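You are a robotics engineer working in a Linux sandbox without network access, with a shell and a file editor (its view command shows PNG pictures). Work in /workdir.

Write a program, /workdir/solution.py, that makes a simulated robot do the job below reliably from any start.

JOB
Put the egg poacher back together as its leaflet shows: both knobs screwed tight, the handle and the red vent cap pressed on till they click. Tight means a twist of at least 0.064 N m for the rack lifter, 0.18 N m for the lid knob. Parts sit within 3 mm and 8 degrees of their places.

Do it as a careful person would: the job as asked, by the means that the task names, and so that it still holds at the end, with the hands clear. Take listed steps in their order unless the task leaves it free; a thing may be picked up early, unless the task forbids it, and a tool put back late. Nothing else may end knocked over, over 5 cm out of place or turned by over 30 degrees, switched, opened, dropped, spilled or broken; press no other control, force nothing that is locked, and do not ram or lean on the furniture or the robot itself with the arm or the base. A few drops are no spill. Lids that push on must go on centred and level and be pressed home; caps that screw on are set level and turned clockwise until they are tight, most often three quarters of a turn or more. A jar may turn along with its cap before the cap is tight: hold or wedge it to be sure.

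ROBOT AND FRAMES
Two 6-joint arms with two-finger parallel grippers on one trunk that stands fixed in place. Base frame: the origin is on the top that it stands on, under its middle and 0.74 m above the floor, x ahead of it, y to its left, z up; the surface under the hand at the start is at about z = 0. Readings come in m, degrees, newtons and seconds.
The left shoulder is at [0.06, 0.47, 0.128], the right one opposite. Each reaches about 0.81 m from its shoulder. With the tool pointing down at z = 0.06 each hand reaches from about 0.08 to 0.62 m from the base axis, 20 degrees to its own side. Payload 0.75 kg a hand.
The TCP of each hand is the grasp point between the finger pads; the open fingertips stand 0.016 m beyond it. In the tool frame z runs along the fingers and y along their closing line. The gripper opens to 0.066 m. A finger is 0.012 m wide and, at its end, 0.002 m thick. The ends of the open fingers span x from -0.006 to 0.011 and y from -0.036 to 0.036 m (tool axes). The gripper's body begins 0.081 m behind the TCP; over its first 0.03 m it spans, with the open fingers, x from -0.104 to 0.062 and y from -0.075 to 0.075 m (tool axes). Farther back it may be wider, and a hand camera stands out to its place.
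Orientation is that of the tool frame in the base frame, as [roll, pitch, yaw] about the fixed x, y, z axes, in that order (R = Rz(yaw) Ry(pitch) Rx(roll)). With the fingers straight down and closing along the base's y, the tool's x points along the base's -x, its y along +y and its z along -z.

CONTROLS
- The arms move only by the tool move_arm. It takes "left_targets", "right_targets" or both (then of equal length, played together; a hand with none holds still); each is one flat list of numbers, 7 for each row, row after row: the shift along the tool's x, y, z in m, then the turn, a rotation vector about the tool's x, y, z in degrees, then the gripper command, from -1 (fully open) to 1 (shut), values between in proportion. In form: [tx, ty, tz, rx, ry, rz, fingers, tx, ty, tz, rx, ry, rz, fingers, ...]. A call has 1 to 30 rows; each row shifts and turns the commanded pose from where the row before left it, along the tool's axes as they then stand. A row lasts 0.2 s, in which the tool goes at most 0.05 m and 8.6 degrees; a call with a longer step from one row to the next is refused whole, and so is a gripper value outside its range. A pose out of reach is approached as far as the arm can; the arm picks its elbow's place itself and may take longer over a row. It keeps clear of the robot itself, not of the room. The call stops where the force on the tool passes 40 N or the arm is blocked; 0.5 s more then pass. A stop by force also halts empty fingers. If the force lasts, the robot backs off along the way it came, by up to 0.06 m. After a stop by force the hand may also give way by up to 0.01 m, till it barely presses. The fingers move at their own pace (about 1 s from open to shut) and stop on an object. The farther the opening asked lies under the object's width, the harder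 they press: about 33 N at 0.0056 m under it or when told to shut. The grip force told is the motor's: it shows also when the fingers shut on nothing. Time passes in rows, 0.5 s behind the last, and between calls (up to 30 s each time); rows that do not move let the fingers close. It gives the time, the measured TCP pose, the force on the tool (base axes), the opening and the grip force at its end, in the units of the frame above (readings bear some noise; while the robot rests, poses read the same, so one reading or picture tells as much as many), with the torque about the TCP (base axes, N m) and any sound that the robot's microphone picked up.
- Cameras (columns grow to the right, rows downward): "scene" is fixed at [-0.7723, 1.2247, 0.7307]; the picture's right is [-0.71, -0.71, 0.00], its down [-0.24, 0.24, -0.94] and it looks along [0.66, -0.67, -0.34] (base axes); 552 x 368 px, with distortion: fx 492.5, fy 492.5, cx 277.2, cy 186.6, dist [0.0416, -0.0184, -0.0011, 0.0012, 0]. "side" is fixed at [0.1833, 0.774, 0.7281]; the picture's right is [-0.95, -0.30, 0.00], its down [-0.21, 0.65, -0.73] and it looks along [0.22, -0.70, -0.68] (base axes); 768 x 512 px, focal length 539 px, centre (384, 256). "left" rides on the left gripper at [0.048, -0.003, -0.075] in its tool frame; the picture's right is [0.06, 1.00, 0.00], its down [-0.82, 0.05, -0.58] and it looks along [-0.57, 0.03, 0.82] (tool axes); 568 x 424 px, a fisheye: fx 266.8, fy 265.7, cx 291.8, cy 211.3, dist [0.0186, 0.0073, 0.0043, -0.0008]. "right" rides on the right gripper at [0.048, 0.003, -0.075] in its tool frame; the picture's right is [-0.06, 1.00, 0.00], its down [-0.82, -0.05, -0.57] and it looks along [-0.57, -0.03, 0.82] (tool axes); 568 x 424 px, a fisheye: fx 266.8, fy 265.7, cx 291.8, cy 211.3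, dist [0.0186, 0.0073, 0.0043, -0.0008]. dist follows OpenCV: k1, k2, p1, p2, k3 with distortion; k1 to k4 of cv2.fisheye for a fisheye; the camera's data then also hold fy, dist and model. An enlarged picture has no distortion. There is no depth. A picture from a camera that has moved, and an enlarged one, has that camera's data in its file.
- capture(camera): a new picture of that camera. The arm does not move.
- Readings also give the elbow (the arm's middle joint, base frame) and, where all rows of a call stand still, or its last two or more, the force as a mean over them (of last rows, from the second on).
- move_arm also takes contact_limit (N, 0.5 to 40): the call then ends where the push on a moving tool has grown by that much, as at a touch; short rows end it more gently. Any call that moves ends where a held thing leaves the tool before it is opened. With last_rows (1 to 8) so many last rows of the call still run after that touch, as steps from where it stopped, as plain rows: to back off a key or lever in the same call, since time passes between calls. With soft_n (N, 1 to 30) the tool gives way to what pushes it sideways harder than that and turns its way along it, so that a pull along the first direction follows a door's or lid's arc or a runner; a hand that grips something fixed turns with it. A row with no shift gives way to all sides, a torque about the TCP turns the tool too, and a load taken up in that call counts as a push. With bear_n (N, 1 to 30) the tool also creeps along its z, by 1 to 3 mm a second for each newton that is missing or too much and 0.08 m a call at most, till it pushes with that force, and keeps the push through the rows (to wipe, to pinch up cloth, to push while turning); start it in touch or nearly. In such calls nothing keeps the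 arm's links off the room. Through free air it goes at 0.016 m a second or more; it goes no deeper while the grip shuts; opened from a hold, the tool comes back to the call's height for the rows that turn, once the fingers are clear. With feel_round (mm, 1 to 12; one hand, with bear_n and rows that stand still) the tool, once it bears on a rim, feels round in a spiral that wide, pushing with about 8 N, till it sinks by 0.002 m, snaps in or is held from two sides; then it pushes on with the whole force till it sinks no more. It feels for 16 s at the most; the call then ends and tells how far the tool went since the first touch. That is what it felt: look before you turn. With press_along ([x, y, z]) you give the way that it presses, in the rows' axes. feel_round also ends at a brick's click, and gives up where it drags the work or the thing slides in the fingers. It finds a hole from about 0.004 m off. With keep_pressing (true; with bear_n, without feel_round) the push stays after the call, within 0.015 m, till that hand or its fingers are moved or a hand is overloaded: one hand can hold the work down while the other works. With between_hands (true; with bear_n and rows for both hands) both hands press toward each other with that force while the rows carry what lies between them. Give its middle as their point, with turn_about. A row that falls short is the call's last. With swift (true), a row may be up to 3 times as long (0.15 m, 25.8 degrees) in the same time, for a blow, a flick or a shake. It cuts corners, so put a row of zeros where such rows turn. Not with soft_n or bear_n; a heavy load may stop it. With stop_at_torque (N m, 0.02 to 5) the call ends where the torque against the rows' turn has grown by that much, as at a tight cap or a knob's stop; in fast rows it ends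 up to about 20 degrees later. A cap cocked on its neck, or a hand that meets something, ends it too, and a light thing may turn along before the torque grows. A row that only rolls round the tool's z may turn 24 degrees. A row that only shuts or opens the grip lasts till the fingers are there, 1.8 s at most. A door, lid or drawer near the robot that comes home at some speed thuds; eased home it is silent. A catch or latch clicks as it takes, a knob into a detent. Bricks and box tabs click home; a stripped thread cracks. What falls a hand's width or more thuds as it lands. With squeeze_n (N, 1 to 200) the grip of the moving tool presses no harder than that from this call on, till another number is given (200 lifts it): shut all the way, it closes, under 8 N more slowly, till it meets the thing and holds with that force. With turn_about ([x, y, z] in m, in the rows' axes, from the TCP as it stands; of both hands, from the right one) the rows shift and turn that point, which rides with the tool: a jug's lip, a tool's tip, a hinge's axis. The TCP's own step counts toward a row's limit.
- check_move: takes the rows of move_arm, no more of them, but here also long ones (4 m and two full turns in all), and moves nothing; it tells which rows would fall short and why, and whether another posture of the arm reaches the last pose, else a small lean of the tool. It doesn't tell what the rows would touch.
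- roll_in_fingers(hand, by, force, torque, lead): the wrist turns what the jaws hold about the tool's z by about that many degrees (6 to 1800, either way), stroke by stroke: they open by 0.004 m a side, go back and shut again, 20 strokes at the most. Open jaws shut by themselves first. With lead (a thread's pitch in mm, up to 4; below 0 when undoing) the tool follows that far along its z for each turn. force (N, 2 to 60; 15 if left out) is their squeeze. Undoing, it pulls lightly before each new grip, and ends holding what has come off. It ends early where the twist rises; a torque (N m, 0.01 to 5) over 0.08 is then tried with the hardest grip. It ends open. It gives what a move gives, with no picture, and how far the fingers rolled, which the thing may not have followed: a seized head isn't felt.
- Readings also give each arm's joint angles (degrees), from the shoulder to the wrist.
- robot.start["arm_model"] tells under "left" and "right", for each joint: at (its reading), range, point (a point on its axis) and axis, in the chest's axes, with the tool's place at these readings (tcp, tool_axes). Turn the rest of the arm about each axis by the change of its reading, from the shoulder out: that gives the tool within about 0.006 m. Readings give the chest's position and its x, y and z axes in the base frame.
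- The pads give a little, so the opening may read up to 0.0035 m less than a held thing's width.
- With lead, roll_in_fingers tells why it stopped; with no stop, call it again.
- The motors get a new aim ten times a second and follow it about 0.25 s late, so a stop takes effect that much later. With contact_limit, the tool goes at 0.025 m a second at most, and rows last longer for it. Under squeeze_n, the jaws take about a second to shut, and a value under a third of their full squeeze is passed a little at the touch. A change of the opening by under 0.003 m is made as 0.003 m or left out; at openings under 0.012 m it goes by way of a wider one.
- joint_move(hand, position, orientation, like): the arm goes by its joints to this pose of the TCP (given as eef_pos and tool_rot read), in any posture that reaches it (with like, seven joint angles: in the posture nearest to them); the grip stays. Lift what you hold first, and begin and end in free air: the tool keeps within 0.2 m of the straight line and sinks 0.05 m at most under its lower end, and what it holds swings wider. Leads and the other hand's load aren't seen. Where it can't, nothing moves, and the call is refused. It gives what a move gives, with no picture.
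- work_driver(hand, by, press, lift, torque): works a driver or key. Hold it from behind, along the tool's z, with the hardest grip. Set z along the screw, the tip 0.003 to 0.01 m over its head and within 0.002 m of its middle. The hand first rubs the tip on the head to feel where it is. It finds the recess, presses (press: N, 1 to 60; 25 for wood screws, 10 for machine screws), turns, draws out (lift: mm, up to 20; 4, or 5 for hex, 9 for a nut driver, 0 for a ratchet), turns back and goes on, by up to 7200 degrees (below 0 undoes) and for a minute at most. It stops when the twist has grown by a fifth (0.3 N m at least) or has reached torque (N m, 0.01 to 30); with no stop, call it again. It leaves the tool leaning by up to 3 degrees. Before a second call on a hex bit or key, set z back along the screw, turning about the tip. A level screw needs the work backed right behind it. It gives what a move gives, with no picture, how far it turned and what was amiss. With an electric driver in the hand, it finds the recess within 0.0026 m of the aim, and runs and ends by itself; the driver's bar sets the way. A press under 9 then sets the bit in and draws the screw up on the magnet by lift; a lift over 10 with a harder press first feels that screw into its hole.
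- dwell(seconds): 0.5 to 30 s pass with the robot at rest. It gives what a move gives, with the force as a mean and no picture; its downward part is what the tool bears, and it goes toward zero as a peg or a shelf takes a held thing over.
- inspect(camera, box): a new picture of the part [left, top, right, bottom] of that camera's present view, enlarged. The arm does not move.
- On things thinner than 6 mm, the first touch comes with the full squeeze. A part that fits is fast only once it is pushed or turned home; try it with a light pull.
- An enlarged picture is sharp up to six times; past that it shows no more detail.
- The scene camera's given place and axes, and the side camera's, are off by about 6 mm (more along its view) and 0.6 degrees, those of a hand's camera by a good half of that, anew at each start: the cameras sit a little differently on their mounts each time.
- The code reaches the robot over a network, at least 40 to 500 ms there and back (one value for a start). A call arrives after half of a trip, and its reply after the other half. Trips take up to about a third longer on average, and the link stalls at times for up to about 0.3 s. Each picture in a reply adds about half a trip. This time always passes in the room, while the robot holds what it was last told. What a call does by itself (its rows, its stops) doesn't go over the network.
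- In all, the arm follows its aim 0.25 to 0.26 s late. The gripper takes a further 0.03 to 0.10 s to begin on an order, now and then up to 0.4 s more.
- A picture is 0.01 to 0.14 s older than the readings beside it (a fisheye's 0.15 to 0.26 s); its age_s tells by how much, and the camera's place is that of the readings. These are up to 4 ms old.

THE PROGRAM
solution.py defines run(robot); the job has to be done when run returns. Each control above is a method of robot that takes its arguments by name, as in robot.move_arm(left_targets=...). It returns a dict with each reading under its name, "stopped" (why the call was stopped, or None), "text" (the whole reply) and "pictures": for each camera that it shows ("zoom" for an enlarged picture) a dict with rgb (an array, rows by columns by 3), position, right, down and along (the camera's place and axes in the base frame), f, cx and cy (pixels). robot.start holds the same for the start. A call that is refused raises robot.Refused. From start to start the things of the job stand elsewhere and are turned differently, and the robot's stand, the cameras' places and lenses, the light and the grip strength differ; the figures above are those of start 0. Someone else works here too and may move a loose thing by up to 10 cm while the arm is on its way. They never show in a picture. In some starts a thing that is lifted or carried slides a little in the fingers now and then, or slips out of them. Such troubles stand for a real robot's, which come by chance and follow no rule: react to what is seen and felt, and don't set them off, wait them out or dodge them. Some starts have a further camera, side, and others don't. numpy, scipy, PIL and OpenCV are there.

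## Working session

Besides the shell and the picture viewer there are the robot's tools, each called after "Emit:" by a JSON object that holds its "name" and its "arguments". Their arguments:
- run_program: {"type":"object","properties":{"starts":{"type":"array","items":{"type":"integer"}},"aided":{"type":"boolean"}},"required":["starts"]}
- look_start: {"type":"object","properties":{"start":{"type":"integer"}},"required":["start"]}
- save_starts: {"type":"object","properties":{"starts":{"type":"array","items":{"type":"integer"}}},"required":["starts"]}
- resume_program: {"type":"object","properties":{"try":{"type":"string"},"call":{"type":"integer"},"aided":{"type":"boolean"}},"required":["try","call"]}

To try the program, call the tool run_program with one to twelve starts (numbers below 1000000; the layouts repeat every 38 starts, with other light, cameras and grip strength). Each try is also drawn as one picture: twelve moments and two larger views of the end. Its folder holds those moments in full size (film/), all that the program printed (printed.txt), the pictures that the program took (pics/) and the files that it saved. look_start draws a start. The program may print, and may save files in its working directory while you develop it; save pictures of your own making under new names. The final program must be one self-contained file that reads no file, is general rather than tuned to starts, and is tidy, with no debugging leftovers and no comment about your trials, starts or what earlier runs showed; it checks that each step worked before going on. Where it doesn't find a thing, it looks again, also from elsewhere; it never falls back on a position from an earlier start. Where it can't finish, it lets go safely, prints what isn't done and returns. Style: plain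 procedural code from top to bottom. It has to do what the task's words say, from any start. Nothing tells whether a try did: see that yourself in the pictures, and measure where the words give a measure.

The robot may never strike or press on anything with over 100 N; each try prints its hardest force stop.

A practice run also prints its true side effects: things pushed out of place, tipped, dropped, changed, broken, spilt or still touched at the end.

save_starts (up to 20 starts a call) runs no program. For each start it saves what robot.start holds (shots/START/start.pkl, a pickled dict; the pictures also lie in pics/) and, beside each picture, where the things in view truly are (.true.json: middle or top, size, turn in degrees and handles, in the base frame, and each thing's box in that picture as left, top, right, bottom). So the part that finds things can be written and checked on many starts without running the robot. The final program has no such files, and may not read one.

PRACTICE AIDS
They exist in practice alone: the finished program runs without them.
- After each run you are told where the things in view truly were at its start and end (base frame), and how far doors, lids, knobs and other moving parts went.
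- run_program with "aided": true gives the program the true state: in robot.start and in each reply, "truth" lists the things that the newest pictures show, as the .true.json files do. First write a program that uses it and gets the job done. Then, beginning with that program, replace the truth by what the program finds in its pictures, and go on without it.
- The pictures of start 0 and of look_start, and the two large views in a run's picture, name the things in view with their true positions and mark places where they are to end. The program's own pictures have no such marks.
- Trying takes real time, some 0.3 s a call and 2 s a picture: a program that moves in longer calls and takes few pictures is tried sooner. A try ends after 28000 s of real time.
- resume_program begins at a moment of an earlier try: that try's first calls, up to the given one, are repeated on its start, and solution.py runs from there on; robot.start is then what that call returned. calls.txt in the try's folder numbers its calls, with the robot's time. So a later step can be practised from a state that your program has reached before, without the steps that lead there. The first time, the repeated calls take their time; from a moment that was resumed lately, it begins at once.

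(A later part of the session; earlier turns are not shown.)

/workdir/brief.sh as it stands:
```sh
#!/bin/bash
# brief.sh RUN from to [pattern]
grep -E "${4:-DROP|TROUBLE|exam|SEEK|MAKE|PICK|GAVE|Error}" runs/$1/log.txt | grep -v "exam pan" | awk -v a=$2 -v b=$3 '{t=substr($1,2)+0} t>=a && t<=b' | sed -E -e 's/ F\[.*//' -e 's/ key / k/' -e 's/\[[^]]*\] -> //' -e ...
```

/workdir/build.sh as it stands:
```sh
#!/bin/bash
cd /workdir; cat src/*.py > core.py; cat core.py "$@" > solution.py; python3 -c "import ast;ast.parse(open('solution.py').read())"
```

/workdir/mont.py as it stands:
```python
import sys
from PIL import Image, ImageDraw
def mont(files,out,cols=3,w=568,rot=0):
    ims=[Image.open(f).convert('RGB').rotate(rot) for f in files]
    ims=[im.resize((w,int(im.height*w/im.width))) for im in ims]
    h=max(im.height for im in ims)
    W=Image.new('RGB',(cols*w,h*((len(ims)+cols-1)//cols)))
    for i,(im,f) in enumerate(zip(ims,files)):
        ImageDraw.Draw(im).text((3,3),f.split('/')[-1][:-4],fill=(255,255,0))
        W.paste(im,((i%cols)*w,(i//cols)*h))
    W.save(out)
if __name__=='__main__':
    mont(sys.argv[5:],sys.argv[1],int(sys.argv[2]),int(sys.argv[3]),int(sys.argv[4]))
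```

Emit:
{"name": "run_program", "arguments": {"starts": [3,13,19,12], "aided": true}}

```text
start 3: the program ran to its end; ended at 1323 s after 1022 calls; force stops 0; side effects: none; picture: runs/040_start3/film.png
truly, at the start (base frame, m): poacher pan middle [0.405, -0.001, 0.041], turned -90.0 degrees; poacher rack middle [0.274, -0.328, 0.022], turned -91.0 degrees; poaching cup middle [0.259, 0.372, 0.034], turned -178.0 degrees; poaching cup middle [0.235, 0.213, 0.034], turned -125.0 degrees; poaching cup middle [0.122, 0.016, 0.022], turned -123.0 degrees; poaching cup middle [0.235, 0.009, 0.034], turned -100.0 degrees; poacher lid middle [0.41, 0.25, 0.032], turned -90.0 degrees; finger guard middle [0.106, -0.081, 0.004], turned 176.0 degrees; rack lifter middle [0.439, -0.192, 0.024], turned -114.0 degrees; lid knob middle [0.423, -0.301, 0.027], turned 85.0 degrees; vent cap middle [0.325, 0.464, 0.008], turned 29.0 degrees; poacher handle middle [0.477, -0.342, 0.021], turned 89.0 degrees; poacher board middle [0.35, 0.015, 0.006], turned -90.0 degrees; grease filter leaflet middle [0.644, -0.205, 0.133], turned -90.0 degrees; egg poacher leaflet middle [0.644, 0.235, 0.133], turned -90.0 degrees
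truly, at the end (base frame, m): poacher pan middle [0.383, -0.036, 0.041], turned -92.0 degrees; poacher rack middle [0.384, -0.018, 0.05], turned -2.0 degrees; poaching cup middle [0.349, 0.019, 0.047], turned 44.0 degrees; poaching cup middle [0.422, 0.016, 0.047], turned -46.0 degrees; poaching cup middle [0.419, -0.056, 0.047], turned -136.0 degrees; poaching cup middle [0.347, -0.054, 0.047], turned 134.0 degrees; poacher lid middle [0.385, -0.02, 0.084], turned -94.0 degrees; finger guard middle [0.385, -0.02, 0.09], turned 144.0 degrees; rack lifter middle [0.384, -0.018, 0.061], turned -99.0 degrees; lid knob middle [0.385, -0.02, 0.108], turned 92.0 degrees; vent cap middle [0.431, -0.023, 0.096], turned -110.0 degrees; poacher handle middle [0.375, -0.199, 0.057], turned -94.0 degrees; grease filter leaflet middle [0.644, -0.205, 0.133], turned -90.0 degrees; egg poacher leaflet middle [0.644, 0.235, 0.133], turned -90.0 degrees; poacher board middle [0.35, 0.015, 0.006], turned -90.0 degrees
fitting the lifter: the lifter is no longer where it was
The egg poacher is put together.

start 13: the program ran to its end; ended at 1421 s after 1004 calls; force stops 0; side effects: none; picture: runs/040_start13/film.png
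truly, at the start (base frame, m): poacher pan middle [0.409, 0.028, 0.041], turned -90.0 degrees; poacher rack middle [0.272, -0.319, 0.022], turned -47.0 degrees; poaching cup middle [0.212, 0.351, 0.034], turned 127.0 degrees; poaching cup middle [0.239, 0.242, 0.034], turned -125.0 degrees; poaching cup middle [0.112, 0.164, 0.022], turned 133.0 degrees; poaching cup middle [0.128, 0.006, 0.022], turned 95.0 degrees; poacher lid middle [0.414, 0.279, 0.032], turned -90.0 degrees; finger guard middle [0.209, -0.051, 0.016], turned -90.0 degrees; rack lifter middle [0.443, -0.326, 0.024], turned -27.0 degrees; lid knob middle [0.494, -0.101, 0.027], turned -90.0 degrees; vent cap middle [0.297, 0.405, 0.02], turned 35.0 degrees; poacher handle middle [0.484, -0.232, 0.021], turned -90.0 degrees; poacher board middle [0.354, 0.044, 0.006], turned -90.0 degrees; grease filter leaflet middle [0.644, -0.205, 0.133], turned -90.0 degrees; egg poacher leaflet middle [0.644, 0.235, 0.133], turned -90.0 degrees
truly, at the end (base frame, m): poacher pan middle [0.369, -0.04, 0.041], turned -97.0 degrees; poacher rack middle [0.371, -0.021, 0.05], turned -97.0 degrees; poaching cup middle [0.339, 0.019, 0.047], turned 39.0 degrees; poaching cup middle [0.411, 0.01, 0.047], turned -52.0 degrees; poaching cup middle [0.33, -0.054, 0.047], turned 127.0 degrees; poaching cup middle [0.403, -0.063, 0.047], turned -140.0 degrees; poacher lid middle [0.37, -0.025, 0.084], turned -95.0 degrees; finger guard middle [0.369, -0.026, 0.09], turned -116.0 degrees; rack lifter middle [0.371, -0.021, 0.061], turned 15.0 degrees; lid knob middle [0.37, -0.025, 0.108], turned -57.0 degrees; vent cap middle [0.415, -0.029, 0.096], turned 77.0 degrees; poacher handle middle [0.35, -0.201, 0.057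], turned -97.0 degrees; egg poacher leaflet middle [0.644, 0.235, 0.133], turned -90.0 degrees; grease filter leaflet middle [0.644, -0.205, 0.133], turned -90.0 degrees; poacher board middle [0.354, 0.044, 0.006], turned -90.0 degrees
The egg poacher is put together.

start 19: the program ran to its end; ended at 1571 s after 1020 calls; force stops 0; side effects: none; picture: runs/040_start19/film.png
truly, at the start (base frame, m): poacher pan middle [0.409, -0.012, 0.041], turned -90.0 degrees; poacher rack middle [0.279, -0.261, 0.022], turned -90.0 degrees; poaching cup middle [0.179, 0.308, 0.034], turned -155.0 degrees; poaching cup middle [0.239, 0.202, 0.034], turned -125.0 degrees; poaching cup middle [0.239, 0.1, 0.034], turned -65.0 degrees; poaching cup middle [0.239, -0.002, 0.034], turned -100.0 degrees; poacher lid middle [0.414, 0.239, 0.032], turned -90.0 degrees; finger guard middle [0.103, 0.093, 0.004], turned -160.0 degrees; rack lifter middle [0.242, -0.123, 0.024], turned -78.0 degrees; lid knob middle [0.426, -0.241, 0.027], turned 96.0 degrees; vent cap middle [0.312, 0.439, 0.02], turned 46.0 degrees; poacher handle middle [0.484, -0.271, 0.021], turned -90.0 degrees; poacher board middle [0.354, 0.004, 0.006], turned -90.0 degrees; grease filter leaflet middle [0.644, -0.205, 0.133], turned -90.0 degrees; egg poacher leaflet middle [0.644, 0.235, 0.133], turned -90.0 degrees
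truly, at the end (base frame, m): poacher pan middle [0.379, -0.044, 0.041], turned -95.0 degrees; poacher rack middle [0.38, -0.026, 0.05], turned -96.0 degrees; poaching cup middle [0.348, 0.012, 0.047], turned 41.0 degrees; poaching cup middle [0.419, 0.007, 0.047], turned -46.0 degrees; poaching cup middle [0.34, -0.06, 0.047], turned 128.0 degrees; poaching cup middle [0.413, -0.067, 0.047], turned -141.0 degrees; poacher lid middle [0.381, -0.026, 0.084], turned -95.0 degrees; finger guard middle [0.38, -0.026, 0.09], turned 165.0 degrees; rack lifter middle [0.38, -0.026, 0.061], turned -84.0 degrees; lid knob middle [0.381, -0.026, 0.108], turned 105.0 degrees; vent cap middle [0.427, -0.03, 0.096], turned -65.0 degrees; poacher handle middle [0.365, -0.206, 0.057], turned -95.0 degrees; egg poacher leaflet middle [0.644, 0.235, 0.133], turned -90.0 degrees; grease filter leaflet middle [0.644, -0.205, 0.133], turned -90.0 degrees
fitting the cup: the cup is no longer where it was
The egg poacher is put together.

start 12: the program ran to its end; ended at 1588 s after 1078 calls; force stops 0; side effects: none; picture: runs/040_start12/film.png
truly, at the start (base frame, m): poacher pan middle [0.405, -0.001, 0.041], turned -90.0 degrees; poacher rack middle [0.275, -0.25, 0.022], turned -90.0 degrees; poaching cup middle [0.234, 0.361, 0.034], turned 117.0 degrees; poaching cup middle [0.202, 0.233, 0.034], turned -15.0 degrees; poaching cup middle [0.235, 0.111, 0.034], turned -65.0 degrees; poaching cup middle [0.115, 0.109, 0.022], turned -154.0 degrees; poacher lid middle [0.41, 0.25, 0.032], turned -90.0 degrees; finger guard middle [0.205, -0.08, 0.016], turned -90.0 degrees; rack lifter middle [0.436, -0.291, 0.024], turned -175.0 degrees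; lid knob middle [0.434, -0.159, 0.027], turned -133.0 degrees; vent cap middle [0.402, 0.385, 0.02], turned -56.0 degrees; poacher handle middle [0.503, -0.309, 0.021], turned -91.0 degrees; poacher board middle [0.35, 0.015, 0.006], turned -90.0 degrees; grease filter leaflet middle [0.644, -0.205, 0.133], turned -90.0 degrees; egg poacher leaflet middle [0.644, 0.235, 0.133], turned -90.0 degrees
truly, at the end (base frame, m): poacher pan middle [0.38, -0.044, 0.041], turned -93.0 degrees; poacher rack middle [0.383, -0.028, 0.05], turned -94.0 degrees; poaching cup middle [0.349, 0.01, 0.047], turned 42.0 degrees; poaching cup middle [0.421, 0.006, 0.047], turned -49.0 degrees; poaching cup middle [0.346, -0.061, 0.047], turned 129.0 degrees; poaching cup middle [0.417, -0.067, 0.047], turned -139.0 degrees; poacher lid middle [0.382, -0.026, 0.084], turned -92.0 degrees; finger guard middle [0.382, -0.027, 0.09], turned -100.0 degrees; rack lifter middle [0.383, -0.028, 0.061], turned -148.0 degrees; lid knob middle [0.382, -0.026, 0.108], turned 125.0 degrees; vent cap middle [0.428, -0.028, 0.096], turned -88.0 degrees; poacher handle middle [0.371, -0.206, 0.057], turned -93.0 degrees; egg poacher leaflet middle [0.644, 0.235, 0.133], turned -90.0 degrees; grease filter leaflet middle [0.644, -0.205, 0.133], turned -90.0 degrees; poacher board middle [0.35, 0.015, 0.006], turned -90.0 degrees
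The egg poacher is put together.
```

```bash
cd /workdir && for s in 3 13 19 12; do grep -E "heard|TROUBLE|passed" runs/040_start$s/log.txt | cut -c1-100; echo; done
```

```text
   call 206 {} | heard: snap
[584] TROUBLE the lifter is no longer where it was [ 437.2 -190.3   88.1] tilt[ 5.6 -8.4] yaw31.6v F
   call 786 {'bear_n': 16} | heard: snap

   call 213 {'bear_n': 22} | heard: snap
   call 801 {'bear_n': 16} | heard: snap

   call 206 {'bear_n': 22} | heard: snap
[552] TROUBLE the cup is no longer where it was [269.8 185.5 104.6] tilt[-16.8  11.6] yaw-124.2v F[-
   call 778 {'bear_n': 16} | heard: snap

   call 212 {'bear_n': 22} | heard: snap
   call 826 {} | heard: snap
```

View /workdir/runs/040_start13/film.png

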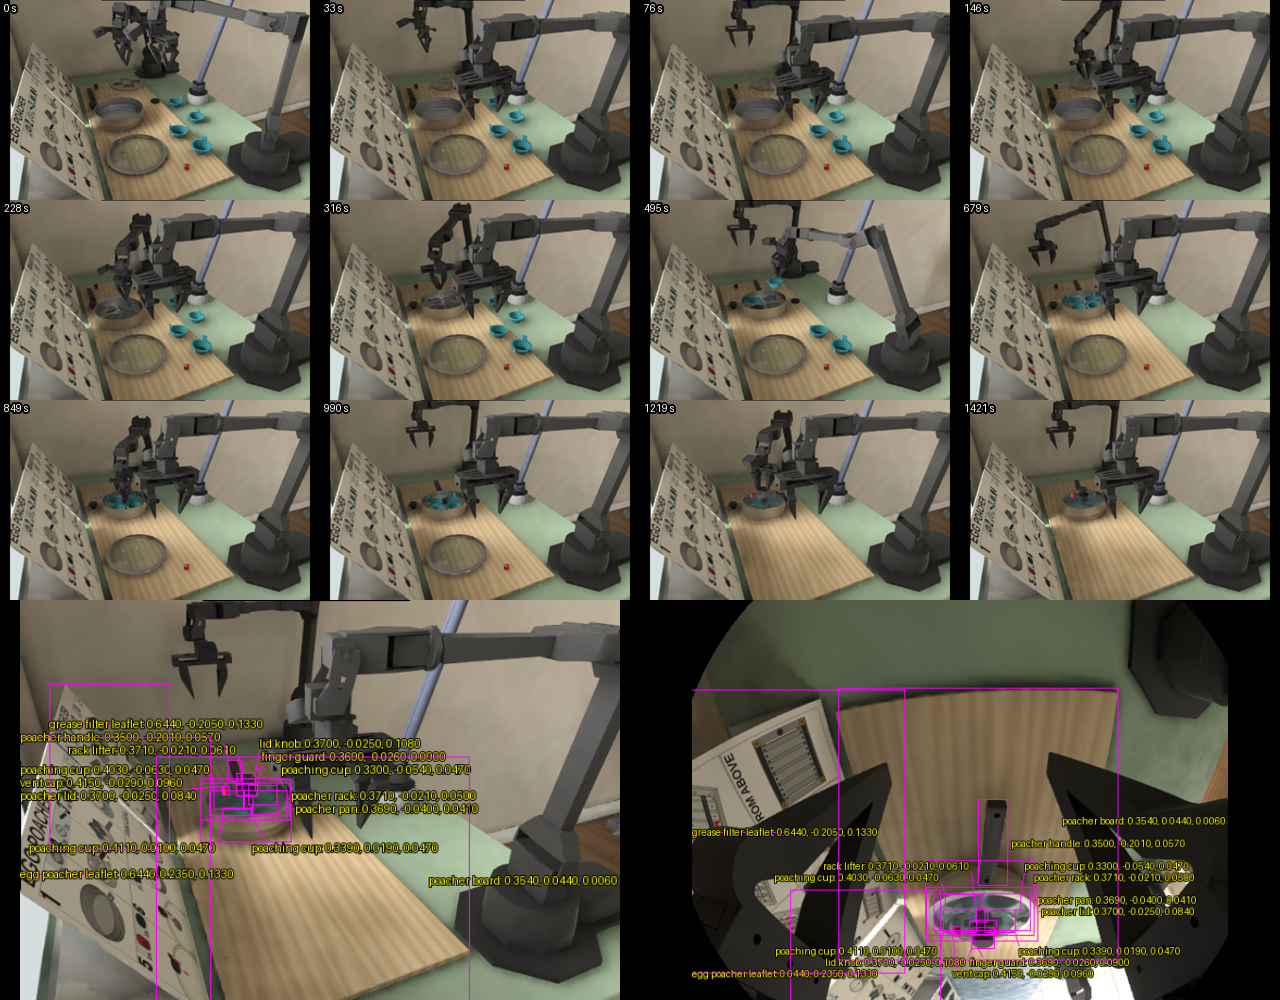

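```bash
cd /workdir; cp core.py tmp/core_040.py; ./build.sh devlog.py tmp/drops.py
```

```text
(no output)
```

Emit:
{"name": "run_program", "arguments": {"starts": [15,17,20,23,24,25], "aided": true}}

```text
start 15: the program ran to its end; ended at 688 s after 464 calls; force stops 0; side effects: none; picture: runs/041_start15/film.png
truly, at the start (base frame, m): poacher pan middle [0.399, -0.004, 0.041], turned -90.0 degrees; poacher rack middle [0.308, -0.296, 0.022], turned -134.0 degrees; poaching cup middle [0.236, 0.363, 0.034], turned -60.0 degrees; poaching cup middle [0.229, 0.21, 0.034], turned -125.0 degrees; poaching cup middle [0.229, 0.108, 0.034], turned -65.0 degrees; poaching cup middle [0.229, 0.006, 0.034], turned -100.0 degrees; poacher lid middle [0.404, 0.247, 0.032], turned -90.0 degrees; finger guard middle [0.105, 0.005, 0.004], turned -147.0 degrees; rack lifter middle [0.211, -0.125, 0.024], turned 41.0 degrees; lid knob middle [0.484, -0.133, 0.027], turned -90.0 degrees; vent cap middle [0.293, 0.439, 0.02], turned 47.0 degrees; poacher handle middle [0.474, -0.264, 0.021], turned -90.0 degrees; poacher board middle [0.344, 0.012, 0.006], turned -90.0 degrees; grease filter leaflet middle [0.644, -0.205, 0.133], turned -90.0 degrees; egg poacher leaflet middle [0.644, 0.235, 0.133], turned -90.0 degrees
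truly, at the end (base frame, m): poacher pan middle [0.399, -0.004, 0.041], turned -90.0 degrees; poacher rack middle [0.399, 0.01, 0.05], turned -90.0 degrees; poaching cup middle [0.236, 0.363, 0.034], turned -60.0 degrees; poaching cup middle [0.229, 0.21, 0.034], turned -125.0 degrees; poaching cup middle [0.229, 0.108, 0.034], turned -65.0 degrees; poaching cup middle [0.229, 0.006, 0.034], turned -100.0 degrees; poacher lid middle [0.404, 0.247, 0.032], turned -90.0 degrees; finger guard middle [0.105, 0.005, 0.004], turned -147.0 degrees; rack lifter middle [0.211, -0.125, 0.024], turned 41.0 degrees; lid knob middle [0.484, -0.133, 0.027], turned -90.0 degrees; vent cap middle [0.293, 0.439, 0.02], turned 47.0 degrees; poacher handle middle [0.474, -0.264, 0.021], turned -90.0 degrees; egg poacher leaflet middle [0.644, 0.235, 0.133], turned -90.0 degrees; grease filter leaflet middle [0.644, -0.205, 0.133], turned -90.0 degrees; poacher board middle [0.344, 0.012, 0.006], turned -90.0 degrees
fitting the rack: the rack slipped out of the fingers
fitting the rack: the rack was not found
fitting the rack: the rack was not found
fitting the rack: the rack was not found
fitting the rack: the rack was not found
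Stopped: fitting the rack could not be done. Not done: the rack, the handle, the cups, the rack lifter, the lid, the vent cap, the finger guard, the lid knob.

start 17: the program ran to its end; ended at 1831 s after 1288 calls; force stops 0; side effects: none; picture: runs/041_start17/film.png
truly, at the start (base frame, m): poacher pan middle [0.405, -0.001, 0.041], turned -90.0 degrees; poacher rack middle [0.275, -0.25, 0.022], turned -90.0 degrees; poaching cup middle [0.178, 0.331, 0.034], turned -101.0 degrees; poaching cup middle [0.235, 0.213, 0.034], turned -125.0 degrees; poaching cup middle [0.235, 0.111, 0.034], turned -65.0 degrees; poaching cup middle [0.129, 0.14, 0.022], turned -101.0 degrees; poacher lid middle [0.41, 0.25, 0.032], turned -90.0 degrees; finger guard middle [0.095, 0.044, 0.004], turned -108.0 degrees; rack lifter middle [0.418, -0.197, 0.024], turned 96.0 degrees; lid knob middle [0.49, -0.13, 0.027], turned -90.0 degrees; vent cap middle [0.345, 0.449, 0.02], turned 38.0 degrees; poacher handle middle [0.479, -0.237, 0.021], turned -77.0 degrees; poacher board middle [0.35, 0.015, 0.006], turned -90.0 degrees; egg poacher leaflet middle [0.644, 0.235, 0.133], turned -90.0 degrees; grease filter leaflet middle [0.644, -0.205, 0.133], turned -90.0 degrees
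truly, at the end (base frame, m): poacher pan middle [0.368, -0.04, 0.041], turned -90.0 degrees; poacher rack middle [0.369, -0.024, 0.05], turned 180.0 degrees; poaching cup middle [0.336, 0.011, 0.047], turned 46.0 degrees; poaching cup middle [0.407, 0.012, 0.047], turned -45.0 degrees; poaching cup middle [0.405, -0.062, 0.047], turned -135.0 degrees; poaching cup middle [0.333, -0.061, 0.047], turned 135.0 degrees; poacher lid middle [0.41, 0.25, 0.032], turned -90.0 degrees; finger guard middle [0.095, 0.044, 0.004], turned -108.0 degrees; rack lifter middle [0.413, -0.066, 0.044], turned -5.0 degrees; lid knob middle [0.49, -0.13, 0.027], turned -90.0 degrees; vent cap middle [0.345, 0.449, 0.02], turned 38.0 degrees; poacher handle middle [0.367, -0.202, 0.057], turned -91.0 degrees; egg poacher leaflet middle [0.644, 0.235, 0.133], turned -90.0 degrees; grease filter leaflet middle [0.644, -0.205, 0.133], turned -90.0 degrees; poacher board middle [0.35, 0.015, 0.006], turned -90.0 degrees
fitting the rack: the rack slipped out of the fingers
fitting the handle: the handle slipped out of the fingers
fitting the cup: the cup slipped out of the fingers
fitting the cup: the cup slipped out of the fingers
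fitting the cup: the cup slipped out of the fingers
fitting the cup: the cup slipped out of the fingers
fitting the lifter: the lifter slipped out of the fingers
fitting the lifter: the lifter was not found
fitting the lifter: the lifter was not found
fitting the lifter: the lifter was not found
fitting the lifter: the lifter was not found
Stopped: fitting the lifter could not be done. Not done: the rack lifter, the lid, the vent cap, the finger guard, the lid knob.

start 20: the program ran to its end; ended at 2318 s after 1575 calls; force stops 0; side effects: none; picture: runs/041_start20/film.png
truly, at the start (base frame, m): poacher pan middle [0.405, -0.001, 0.041], turned -90.0 degrees; poacher rack middle [0.275, -0.25, 0.022], turned -90.0 degrees; poaching cup middle [0.203, 0.381, 0.034], turned -23.0 degrees; poaching cup middle [0.211, 0.246, 0.034], turned 130.0 degrees; poaching cup middle [0.235, 0.111, 0.034], turned -65.0 degrees; poaching cup middle [0.235, 0.009, 0.034], turned -100.0 degrees; poacher lid middle [0.41, 0.25, 0.032], turned -90.0 degrees; finger guard middle [0.104, 0.046, 0.004], turned -8.0 degrees; rack lifter middle [0.454, -0.27, 0.024], turned -106.0 degrees; lid knob middle [0.42, -0.165, 0.027], turned -67.0 degrees; vent cap middle [0.401, 0.386, 0.02], turned -55.0 degrees; poacher handle middle [0.406, -0.296, 0.021], turned -96.0 degrees; poacher board middle [0.35, 0.015, 0.006], turned -90.0 degrees; grease filter leaflet middle [0.644, -0.205, 0.133], turned -90.0 degrees; egg poacher leaflet middle [0.644, 0.235, 0.133], turned -90.0 degrees
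truly, at the end (base frame, m): poacher pan middle [0.366, -0.061, 0.041], turned -94.0 degrees; poacher rack middle [0.367, -0.049, 0.064], turned -116.0 degrees; poaching cup middle [0.234, 0.092, 0.034], turned -61.0 degrees; poaching cup middle [0.298, 0.132, 0.034], turned -43.0 degrees; poaching cup middle [0.319, -0.066, 0.062], turned 111.0 degrees; poaching cup middle [0.383, -0.094, 0.073], turned -164.0 degrees; poacher lid middle [0.41, 0.25, 0.032], turned -90.0 degrees; finger guard middle [0.104, 0.046, 0.004], turned -8.0 degrees; rack lifter middle [0.262, -0.171, 0.024], turned -137.0 degrees; lid knob middle [0.457, -0.169, 0.027], turned -69.0 degrees; vent cap middle [0.401, 0.386, 0.02], turned -55.0 degrees; poacher handle middle [0.355, -0.223, 0.057], turned -93.0 degrees; egg poacher leaflet middle [0.644, 0.235, 0.133], turned -90.0 degrees; grease filter leaflet middle [0.644, -0.205, 0.133], turned -90.0 degrees; poacher board middle [0.35, 0.015, 0.006], turned -90.0 degrees
fitting the rack: the rack slipped out of the fingers
fitting the rack: the rack is no longer where it was
fitting the handle: the handle slipped out of the fingers
fitting the cup: the cup slipped out of the fingers
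fitting the cup: the cup slipped out of the fingers
fitting the cup: the rack is no longer where it was
fitting the cup: the cup slipped out of the fingers
fitting the cup: the rack is no longer where it was
fitting the cup: the rack is no longer where it was
fitting the cup: the rack is no longer where it was
fitting the cup: the rack is no longer where it was
fitting the cup: the cup slipped out of the fingers
fitting the cup: the rack is no longer where it was
fitting the cup: the rack is no longer where it was
fitting the cup: the rack is no longer where it was
fitting the cup: the rack is no longer where it was
fitting the lifter: the lifter slipped out of the fingers
fitting the lifter: the rack is no longer where it was
fitting the lifter: the rack is no longer where it was
fitting the lifter: the rack is no longer where it was
fitting the lifter: the rack is no longer where it was
Stopped: fitting the lifter could not be done. Not done: the rack lifter, the lid, the vent cap, the finger guard, the lid knob.

start 23: the program ran to its end; ended at 1598 s after 1208 calls; force stops 0; side effects: none; picture: runs/041_start23/film.png
truly, at the start (base frame, m): poacher pan middle [0.405, -0.001, 0.041], turned -90.0 degrees; poacher rack middle [0.288, -0.314, 0.022], turned -65.0 degrees; poaching cup middle [0.188, 0.355, 0.034], turned -40.0 degrees; poaching cup middle [0.161, 0.225, 0.029], turned 37.0 degrees; poaching cup middle [0.235, 0.111, 0.034], turned -65.0 degrees; poaching cup middle [0.235, 0.009, 0.034], turned -100.0 degrees; poacher lid middle [0.41, 0.25, 0.032], turned -90.0 degrees; finger guard middle [0.131, -0.069, 0.004], turned -154.0 degrees; rack lifter middle [0.281, -0.143, 0.024], turned 161.0 degrees; lid knob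 middle [0.49, -0.13, 0.027], turned -90.0 degrees; vent cap middle [0.319, 0.41, 0.02], turned 159.0 degrees; poacher handle middle [0.48, -0.261, 0.021], turned -90.0 degrees; poacher board middle [0.35, 0.015, 0.006], turned -90.0 degrees; egg poacher leaflet middle [0.644, 0.235, 0.133], turned -90.0 degrees; grease filter leaflet middle [0.644, -0.205, 0.133], turned -90.0 degrees
truly, at the end (base frame, m): poacher pan middle [0.378, -0.038, 0.041], turned -94.0 degrees; poacher rack middle [0.38, -0.022, 0.05], turned -5.0 degrees; poaching cup middle [0.347, 0.017, 0.047], turned 38.0 degrees; poaching cup middle [0.417, 0.009, 0.047], turned -51.0 degrees; poaching cup middle [0.341, -0.054, 0.047], turned 129.0 degrees; poaching cup middle [0.413, -0.062, 0.047], turned -141.0 degrees; poacher lid middle [0.41, 0.25, 0.032], turned -90.0 degrees; finger guard middle [0.131, -0.069, 0.004], turned -154.0 degrees; rack lifter middle [0.335, -0.054, 0.039], turned 67.0 degrees; lid knob middle [0.49, -0.13, 0.027], turned -90.0 degrees; vent cap middle [0.319, 0.41, 0.02], turned 159.0 degrees; poacher handle middle [0.368, -0.2, 0.057], turned -94.0 degrees; grease filter leaflet middle [0.644, -0.205, 0.133], turned -90.0 degrees; egg poacher leaflet middle [0.644, 0.235, 0.133], turned -90.0 degrees; poacher board middle [0.35, 0.015, 0.006], turned -90.0 degrees
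fitting the rack: the rack slipped out of the fingers
fitting the handle: the handle slipped out of the fingers
fitting the cup: the cup slipped out of the fingers
fitting the cup: the cup slipped out of the fingers
fitting the cup: the cup slipped out of the fingers
fitting the cup: the cup slipped out of the fingers
fitting the lifter: the lifter slipped out of the fingers
fitting the lifter: the lifter was not found
fitting the lifter: the lifter was not found
fitting the lifter: the lifter was not found
fitting the lifter: the lifter was not found
Stopped: fitting the lifter could not be done. Not done: the rack lifter, the lid, the vent cap, the finger guard, the lid knob.

start 24: the program ran to its end; ended at 1807 s after 1251 calls; force stops 3, the hardest at 40 N; side effects: none; picture: runs/041_start24/film.png
truly, at the start (base frame, m): poacher pan middle [0.405, -0.051, 0.041], turned -90.0 degrees; poacher rack middle [0.304, -0.374, 0.022], turned -133.0 degrees; poaching cup middle [0.207, 0.302, 0.034], turned 103.0 degrees; poaching cup middle [0.287, 0.424, 0.028], turned -152.0 degrees; poaching cup middle [0.235, 0.061, 0.034], turned -65.0 degrees; poaching cup middle [0.235, -0.041, 0.034], turned -100.0 degrees; poacher lid middle [0.41, 0.2, 0.032], turned -90.0 degrees; finger guard middle [0.108, -0.087, 0.004], turned 114.0 degrees; rack lifter middle [0.265, -0.16, 0.024], turned -90.0 degrees; lid knob middle [0.49, -0.18, 0.027], turned -90.0 degrees; vent cap middle [0.38, 0.346, 0.02], turned -25.0 degrees; poacher handle middle [0.48, -0.31, 0.021], turned -90.0 degrees; poacher board middle [0.35, -0.035, 0.006], turned -90.0 degrees; egg poacher leaflet middle [0.644, 0.185, 0.133], turned -90.0 degrees; grease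 filter leaflet middle [0.644, -0.255, 0.133], turned -90.0 degrees
truly, at the end (base frame, m): poacher pan middle [0.386, -0.037, 0.041], turned -93.0 degrees; poacher rack middle [0.386, -0.022, 0.05], turned -94.0 degrees; poaching cup middle [0.423, 0.01, 0.047], turned -51.0 degrees; poaching cup middle [0.354, 0.018, 0.047], turned 42.0 degrees; poaching cup middle [0.348, -0.055, 0.047], turned 132.0 degrees; poaching cup middle [0.417, -0.059, 0.047], turned -142.0 degrees; poacher lid middle [0.41, 0.2, 0.032], turned -90.0 degrees; finger guard middle [0.108, -0.087, 0.004], turned 114.0 degrees; rack lifter middle [0.421, -0.065, 0.041], turned 151.0 degrees; lid knob middle [0.49, -0.18, 0.027], turned -90.0 degrees; vent cap middle [0.38, 0.346, 0.02], turned -25.0 degrees; poacher handle middle [0.377, -0.199, 0.057], turned -94.0 degrees; grease filter leaflet middle [0.644, -0.255, 0.133], turned -90.0 degrees; egg poacher leaflet middle [0.644, 0.185, 0.133], turned -90.0 degrees; poacher board middle [0.35, -0.035, 0.006], turned -90.0 degrees; tealight warmer leaflet middle [0.618, 0.755, 0.133], turned -90.0 degrees
fitting the rack: the rack slipped out of the fingers
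fitting the handle: the handle slipped out of the fingers
fitting the cup: the cup slipped out of the fingers
fitting the cup: the fingers did not close on the cup
fitting the cup: the cup is no longer where it was
fitting the cup: the cup slipped out of the fingers
fitting the cup: the fingers did not close on the cup
fitting the cup: the cup slipped out of the fingers
fitting the cup: the cup slipped out of the fingers
fitting the cup: the cup does not lie in the fingers as it should
fitting the lifter: the lifter slipped out of the fingers
fitting the lifter: the lifter was not found
fitting the lifter: the right arm was stopped: stopped in row 9 (right hand): the force on the tool passed its limit at 40 N (the readings are from after the stop); the commanded pose is now the measured one
fitting the lifter: the right arm was stopped: stopped in row 27 (right hand): the force on the tool passed its limit at 40 N (the readings are from after the stop); the commanded pose is now the measured one
fitting the lifter: the right arm was stopped: stopped in row 27 (right hand): the force on the tool passed its limit at 40 N (the readings are from after the stop); the commanded pose is now the measured one
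Stopped: fitting the lifter could not be done. Not done: the rack lifter, the lid, the vent cap, the finger guard, the lid knob.

start 25: the program ran to its end; ended at 2249 s after 1721 calls; force stops 0; side effects: none; picture: runs/041_start25/film.png
truly, at the start (base frame, m): poacher pan middle [0.405, -0.051, 0.041], turned -90.0 degrees; poacher rack middle [0.275, -0.3, 0.022], turned -90.0 degrees; poaching cup middle [0.181, 0.305, 0.034], turned 123.0 degrees; poaching cup middle [0.235, 0.163, 0.034], turned -125.0 degrees; poaching cup middle [0.235, 0.061, 0.034], turned -65.0 degrees; poaching cup middle [0.123, 0.007, 0.022], turned -84.0 degrees; poacher lid middle [0.41, 0.2, 0.032], turned -90.0 degrees; finger guard middle [0.095, 0.115, 0.004], turned 101.0 degrees; rack lifter middle [0.205, -0.18, 0.024], turned 1.0 degrees; lid knob middle [0.413, -0.235, 0.027], turned 161.0 degrees; vent cap middle [0.359, 0.348, 0.02], turned -75.0 degrees; poacher handle middle [0.457, -0.392, 0.021], turned -143.0 degrees; poacher board middle [0.35, -0.035, 0.006], turned -90.0 degrees; egg poacher leaflet middle [0.644, 0.185, 0.133], turned -90.0 degrees; grease filter leaflet middle [0.644, -0.255, 0.133], turned -90.0 degrees
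truly, at the end (base frame, m): poacher pan middle [0.402, -0.053, 0.041], turned -90.0 degrees; poacher rack middle [0.403, -0.036, 0.05], turned -96.0 degrees; poaching cup middle [0.37, 0.004, 0.047], turned 40.0 degrees; poaching cup middle [0.442, -0.005, 0.047], turned -52.0 degrees; poaching cup middle [0.362, -0.069, 0.047], turned 129.0 degrees; poaching cup middle [0.436, -0.076, 0.047], turned -142.0 degrees; poacher lid middle [0.41, 0.2, 0.032], turned -90.0 degrees; finger guard middle [0.095, 0.115, 0.004], turned 101.0 degrees; rack lifter middle [0.403, -0.036, 0.061], turned -20.0 degrees; lid knob middle [0.322, -0.241, 0.027], turned -166.0 degrees; vent cap middle [0.359, 0.348, 0.02], turned -75.0 degrees; poacher handle middle [0.449, -0.355, 0.021], turned -133.0 degrees; grease filter leaflet middle [0.644, -0.255, 0.133], turned -90.0 degrees; egg poacher leaflet middle [0.644, 0.185, 0.133], turned -90.0 degrees; poacher board middle [0.35, -0.035, 0.006], turned -90.0 degrees; tealight warmer leaflet middle [0.619, 0.755, 0.133], turned -90.0 degrees
fitting the rack: the rack is no longer where it was
fitting the rack: the rack slipped out of the fingers
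fitting the handle: the handle slipped out of the fingers
fitting the handle: the fingers did not close on the handle
fitting the handle: the fingers did not close on the handle
fitting the handle: the fingers did not close on the handle
fitting the handle: the handle is no longer where it was
fitting the cup: the cup slipped out of the fingers
fitting the cup: the fingers did not get round the cup
fitting the cup: the cup slipped out of the fingers
fitting the cup: the cup slipped out of the fingers
fitting the cup: the cup slipped out of the fingers
fitting the lifter: the lifter slipped out of the fingers
squaring the rack: the handle was not found
squaring the rack: the handle was not found
squaring the rack: the handle was not found
squaring the rack: the handle was not found
squaring the rack: the handle was not found
Stopped: squaring the rack could not be done. Not done: the rack lifter, the lid, the vent cap, the finger guard, the lid knob.
```

```bash
cd /workdir; ./brief.sh 041_start15 100 400 | head -14; echo; ./brief.sh 041_start25 250 700 | head -30
```

```text
[118] #4 exam rack True 0.76 k0.89 [ 305 -295 13] tilt[ 0 -0] yaw46 true[ 2 -1 -1] t0
[118] PICK rack right cost 3 w0.006 [ 305 -295 40] tilt[ 5 -19] yaw16v
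[147] DROP rack t=1.00 [397 15 105] tilt[0 0] yaw90
[150] TROUBLE the rack slipped out of the fingers [397 13 132 ] tilt[ 17 -10] yaw59v
[175] #11 exam rack False 0.38 kNone [398 15 15] tilt[0 0] yaw90 true[ 1 -6 25] t0
[192] #14 SEEK rack [(0.72, [249, 143, 12]), (0.55, [80, -68, 12]), (0.52, [75, 52, 12])]
[264] #17 SEEK rack [(0.66, [420, 190, 11]), (0, [241, 132, 11]), (0.58, [420, 363, 11])]
[274] #19 exam rack False 0.23 kNone [419 190 11] tilt[0 0] yaw-0 true[ -21 -180 29] t0
[285] #21 exam rack False 0.35 kNone [241 132 11] tilt[0 0] yaw0 true[ 158 -122 29] t0
[285] TROUBLE the rack was not found [366 207 145] tilt[-0 0] yaw-150v
[311] #26 exam rack False 0.31 kNone [398 15 15] tilt[0 0] yaw90 true[ 1 -6 25] t0
[329] #29 SEEK rack [(0.71, [261, 136, 13]), (0.66, [440, 282, 12]), (0.47, [77, -91, 11])]

[251] #27 exam rack True 0.79 k0.81 [ 364 -272 12] tilt[ 0 -0] yaw80 true[ 3 -1 0] t0
[251] PICK rack right cost 0 w0.006 [ 365 -271 39] tilt[ 5 -8] yaw35v
[320] #38 exam knob True 0.96 kNone [ 406 -240 12] tilt[ 0 -0] yaw0 true[ 4 -1 -1] t0
[320] MAKE WAY knob 0
[320] PICK knob right cost 0 w0.037 [ 409 -239 43] tilt[ 0 -0] yaw30v
[364] #43 exam handle True 0.79 k0.97 [ 455 -391 12 ] tilt[-0 0] yaw-142 true[ 2 -1 0] t0
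[364] PICK handle right cost 10 w0.024 [ 497 -359 31] tilt[-0 0] yaw-142v
[386] DROP handle t=0.18 [ 452 -357 98] tilt[-0 -0] yaw-132
[389] TROUBLE the handle slipped out of the fingers [ 488 -319 117] tilt[ 0 -0] yaw-132v
[416] #50 exam handle True 0.83 k0.19 [ 451 -353 14] tilt[15 17] yaw-132 true[ 2 -3 -2] t0
[416] MAKE WAY handle 1
[416] PICK handle right cost 18 w0.024 [ 434 -382 33 ] tilt[15 17] yaw-132v
[439] TROUBLE the fingers did not close on the handle [ 436 -381 35] tilt[16 16] yaw-133v
[470] #56 exam handle True 0.82 k0.16 [ 449 -352 14] tilt[15 16] yaw-132 true[ 2 -2 -2] t0
[470] MAKE WAY handle 1
[470] PICK handle right cost 18 w0.024 [ 432 -382 33] tilt[15 16] yaw-132v
[493] TROUBLE the fingers did not close on the handle [ 434 -381 35] tilt[16 16] yaw-132v
[522] #62 exam handle True 0.83 k0.18 [ 447 -351 14] tilt[15 16] yaw-132 true[ 2 -2 -2] t0
[522] MAKE WAY handle 1
[522] PICK handle right cost 18 w0.024 [ 430 -381 33] tilt[15 16] yaw-132v
[545] TROUBLE the fingers did not close on the handle [ 431 -379 35] tilt[15 16] yaw-132v
[575] #68 exam handle True 0.82 k0.19 [ 444 -350 14] tilt[15 16] yaw-133 true[ 2 -2 -2] t0
[575] MAKE WAY handle 1
[575] PICK handle right cost 17 w0.024 [ 432 -375 33] tilt[15 16] yaw47v
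[581] TROUBLE the handle is no longer where it was [ 442 -386 74] tilt[15 17] yaw46v
[586] GAVE UP fitting the handle could not be done
[596] #72 exam rack True 0.85 k0.83 [401 -32 40] tilt[ 0 -0] yaw90 true[3 0 0] t0
[608] #74 exam cup True 0.88 k0.61 [118 6 -0] tilt[-0 0] yaw8 true[4 0 1] t0
[608] PICK cup right cost 0 w0.003 [150 12 48] tilt[9 1] yaw98v
[636] DROP cup t=0.90 [408 -51 82] tilt[-0 0 ] yaw-39
```

```bash
cd /workdir && cat tmp/exam.py dev.py | head -70; python3 mont.py tmp/a.png 4 480 0 runs/041_start25/049_exam_handle.jpg runs/041_start25/050_exam_handle.jpg runs/041_start25/042_exam_handle.jpg runs/041_start25/043_exam_handle.jpg
```

```text
from dev import *
import core as C
from multiprocessing import Pool
def one(f):
    thing,views,D=load_kept(f[5:]); t=time.time(); g0=middle_of(thing)
    T=[t for t in D['truth'] or [] if t['name'].split()[-1]==thing.kind]
    if not T: return None
    if FALL and thing.kind in ('rack','lid','handle') and not thing.base: thing.pose=fallen(thing,thing.pose)
    state.dbgk=-1; ok=work_out_pose(thing,views); m=middle_of(thing) if thing.kind!='pan' else apply(thing.pose,[.016,0,.029])
    tr=min(T,key=lambda t:norm(np.array(t['centre'])-m)); e=(np.array(tr['centre'])-m)/MM
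    ye=wrap(yaw_of(thing.pose)/DEG-tr['yaw']-(90 if thing.kind=='cup' else 0),90 if thing.kind=='rack' else 360) if thing.kind in KEYS else 0
    return dict(ye=ye,f=f,kind=thing.kind,ok=ok,share=state.dbg,key=state.dbgk,e=e,tilt=tilt_of(thing.pose)/DEG,tt=tr['tilt'],t=time.time()-t,g=(np.array(tr['centre'])-g0)/MM,base=thing.base is not None,pose=thing.pose)
FALL=False
if __name__=='__main__':
    fs=sorted(f for a in sys.argv[2:] for f in glob.glob('runs/'+a))
    with Pool(2) as p: R=[r for r in p.map(one,fs,1) if r]
    pickle.dump(R,open('tmp/'+sys.argv[1]+'.pkl','wb'))
    for r in R:
        good=r['ok'] and norm(r['e'][1:])<8 and abs(r['e'][0])<14 and abs(r['tilt']-r['tt'])<7 and (abs(r['ye'])<5 or r['tt']>10)
        if not good or r['tt']>5 or r['share']<.55:
            print('good' if good else 'WRONG' if r['ok'] else 'none',r['f'][5:-4],f"sh{r['share']:.2f} k{r['key']:.2f} ye{r['ye']:.0f} e{r['e'].round().astype(int)} tilt{r['tilt']:.0f}/{r['tt']} guess{r['g'].round().astype(int)} {r['t']:.0f}s")
    print(len(R),'total time',sum(r['t'] for r in R))
    for k in SHAPES:
        for b in (False,True):
            G=[r for r in R if r['kind']==k and r['base']==b and r['ok'] and r['tt']<5]
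            if G: print(k,b,len(G),'share',np.percentile([r['share'] for r in G],[0,10,50]).round(2),'key',np.percentile([r['key'] for r in G],[0,10,50]).round(2),'yaw',np.percentile([r['ye'] for r in G],[0,10,50,90,100]).round(1))
import pickle, glob, json, sys, time
sys.path.insert(0,'/workdir')
from core import *
import core
np.set_printoptions(suppress=True,linewidth=200,precision=2)
def load(f): return pickle.load(open(f,'rb'))
def fake(s): begin(SimpleNamespace(start=load(f'/workdir/shots/{s}/start.pkl')))
def oldview(f,h):
    p=load(f); return locate_view(make_view(h,p,p['r'][h+'_width']))
def truths(s):
    th={}
    for f in sorted(glob.glob(f'/workdir/shots/{s}/pics/*.true.json')):
        for t in json.load(open(f))['things']: th[(t['name'],tuple(t['centre']))]=t
    return list(th.values())
def overlay(view,items,sc=1,mask=True,local=False):
    im=cv2.resize(view.rgb,None,fx=sc,fy=sc,interpolation=cv2.INTER_CUBIC)
    if mask:
        for c in cv2.findContours(cv2.resize(view.free.astype(np.uint8),None,fx=sc,fy=sc),cv2.RETR_LIST,cv2.CHAIN_APPROX_NONE)[0]: cv2.polylines(im,[c],True,(0,120,255),1)
    for shape,pose in items:
        T=pose if local else inverse(view.camera)@pose
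        uv=to_pixels(view,apply(T,outline(shape,T)[0]))
        for u,v in uv[is_free(view,uv)]: cv2.circle(im,(int(((u+.5)*sc-.5)*16),int(((v+.5)*sc-.5)*16)),12,(255,0,255),-1,cv2.LINE_AA,4)
    return im
def sheet(ims,out='/workdir/tmp/a.png',cols=3,w=None):
    w=w or ims[0].shape[1]; ims=[cv2.resize(i,(w,int(i.shape[0]*w/i.shape[1])),interpolation=cv2.INTER_AREA) for i in ims]; h=max(i.shape[0] for i in ims)
    W=np.zeros((h*((len(ims)+cols-1)//cols),w*cols,3),np.uint8)
    for k,i in enumerate(ims): W[k//cols*h:k//cols*h+i.shape[0],k%cols*w:k%cols*w+w]=i
    cv2.imwrite(out,W[...,::-1])
def unslim(d):
    v=SimpleNamespace(**{**d,'heights':None}); v.image=cv2.GaussianBlur(np.sqrt(v.rgb.astype(np.float32) + 8), (0, 0), 0.7); return v
def load_survey(d,verbose=False):
    S=load(d+'/survey.pkl'); begin(SimpleNamespace(start=S['start']))
    V=[unslim(v) for v in S['views']]; T=[unslim(v) for v in S['tips']]
    sh=[calibrate_mount(h,[v for v in V[::2]+T if v.hand==h]) for h in HANDS]
    V=[locate_view(v) for v in V]
    share,arms,board=calibrate_joints(V,state.board)
    for h in HANDS: state.arm[h].offsets,state.arm[h].mount=arms[h]
    state.board=board
    if verbose:
        print(d,np.array(sh),round(share,2),place_of(board)/MM,round(yaw_of(board)/DEG,2))
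        for h in HANDS: a=state.arm[h]; print('  ',h,a.offsets/DEG,(place_of(a.mount)-place_of(a.read_mount))/MM,rotation_vector(a.mount@inverse(a.read_mount))/DEG)
    return [locate_view(v) for v in V],[locate_view(v) for v in T],S['start'].get('truth')
def load_close(d):
    S=load(d+'/close.pkl'); begin(SimpleNamespace(start=S['start']))
```

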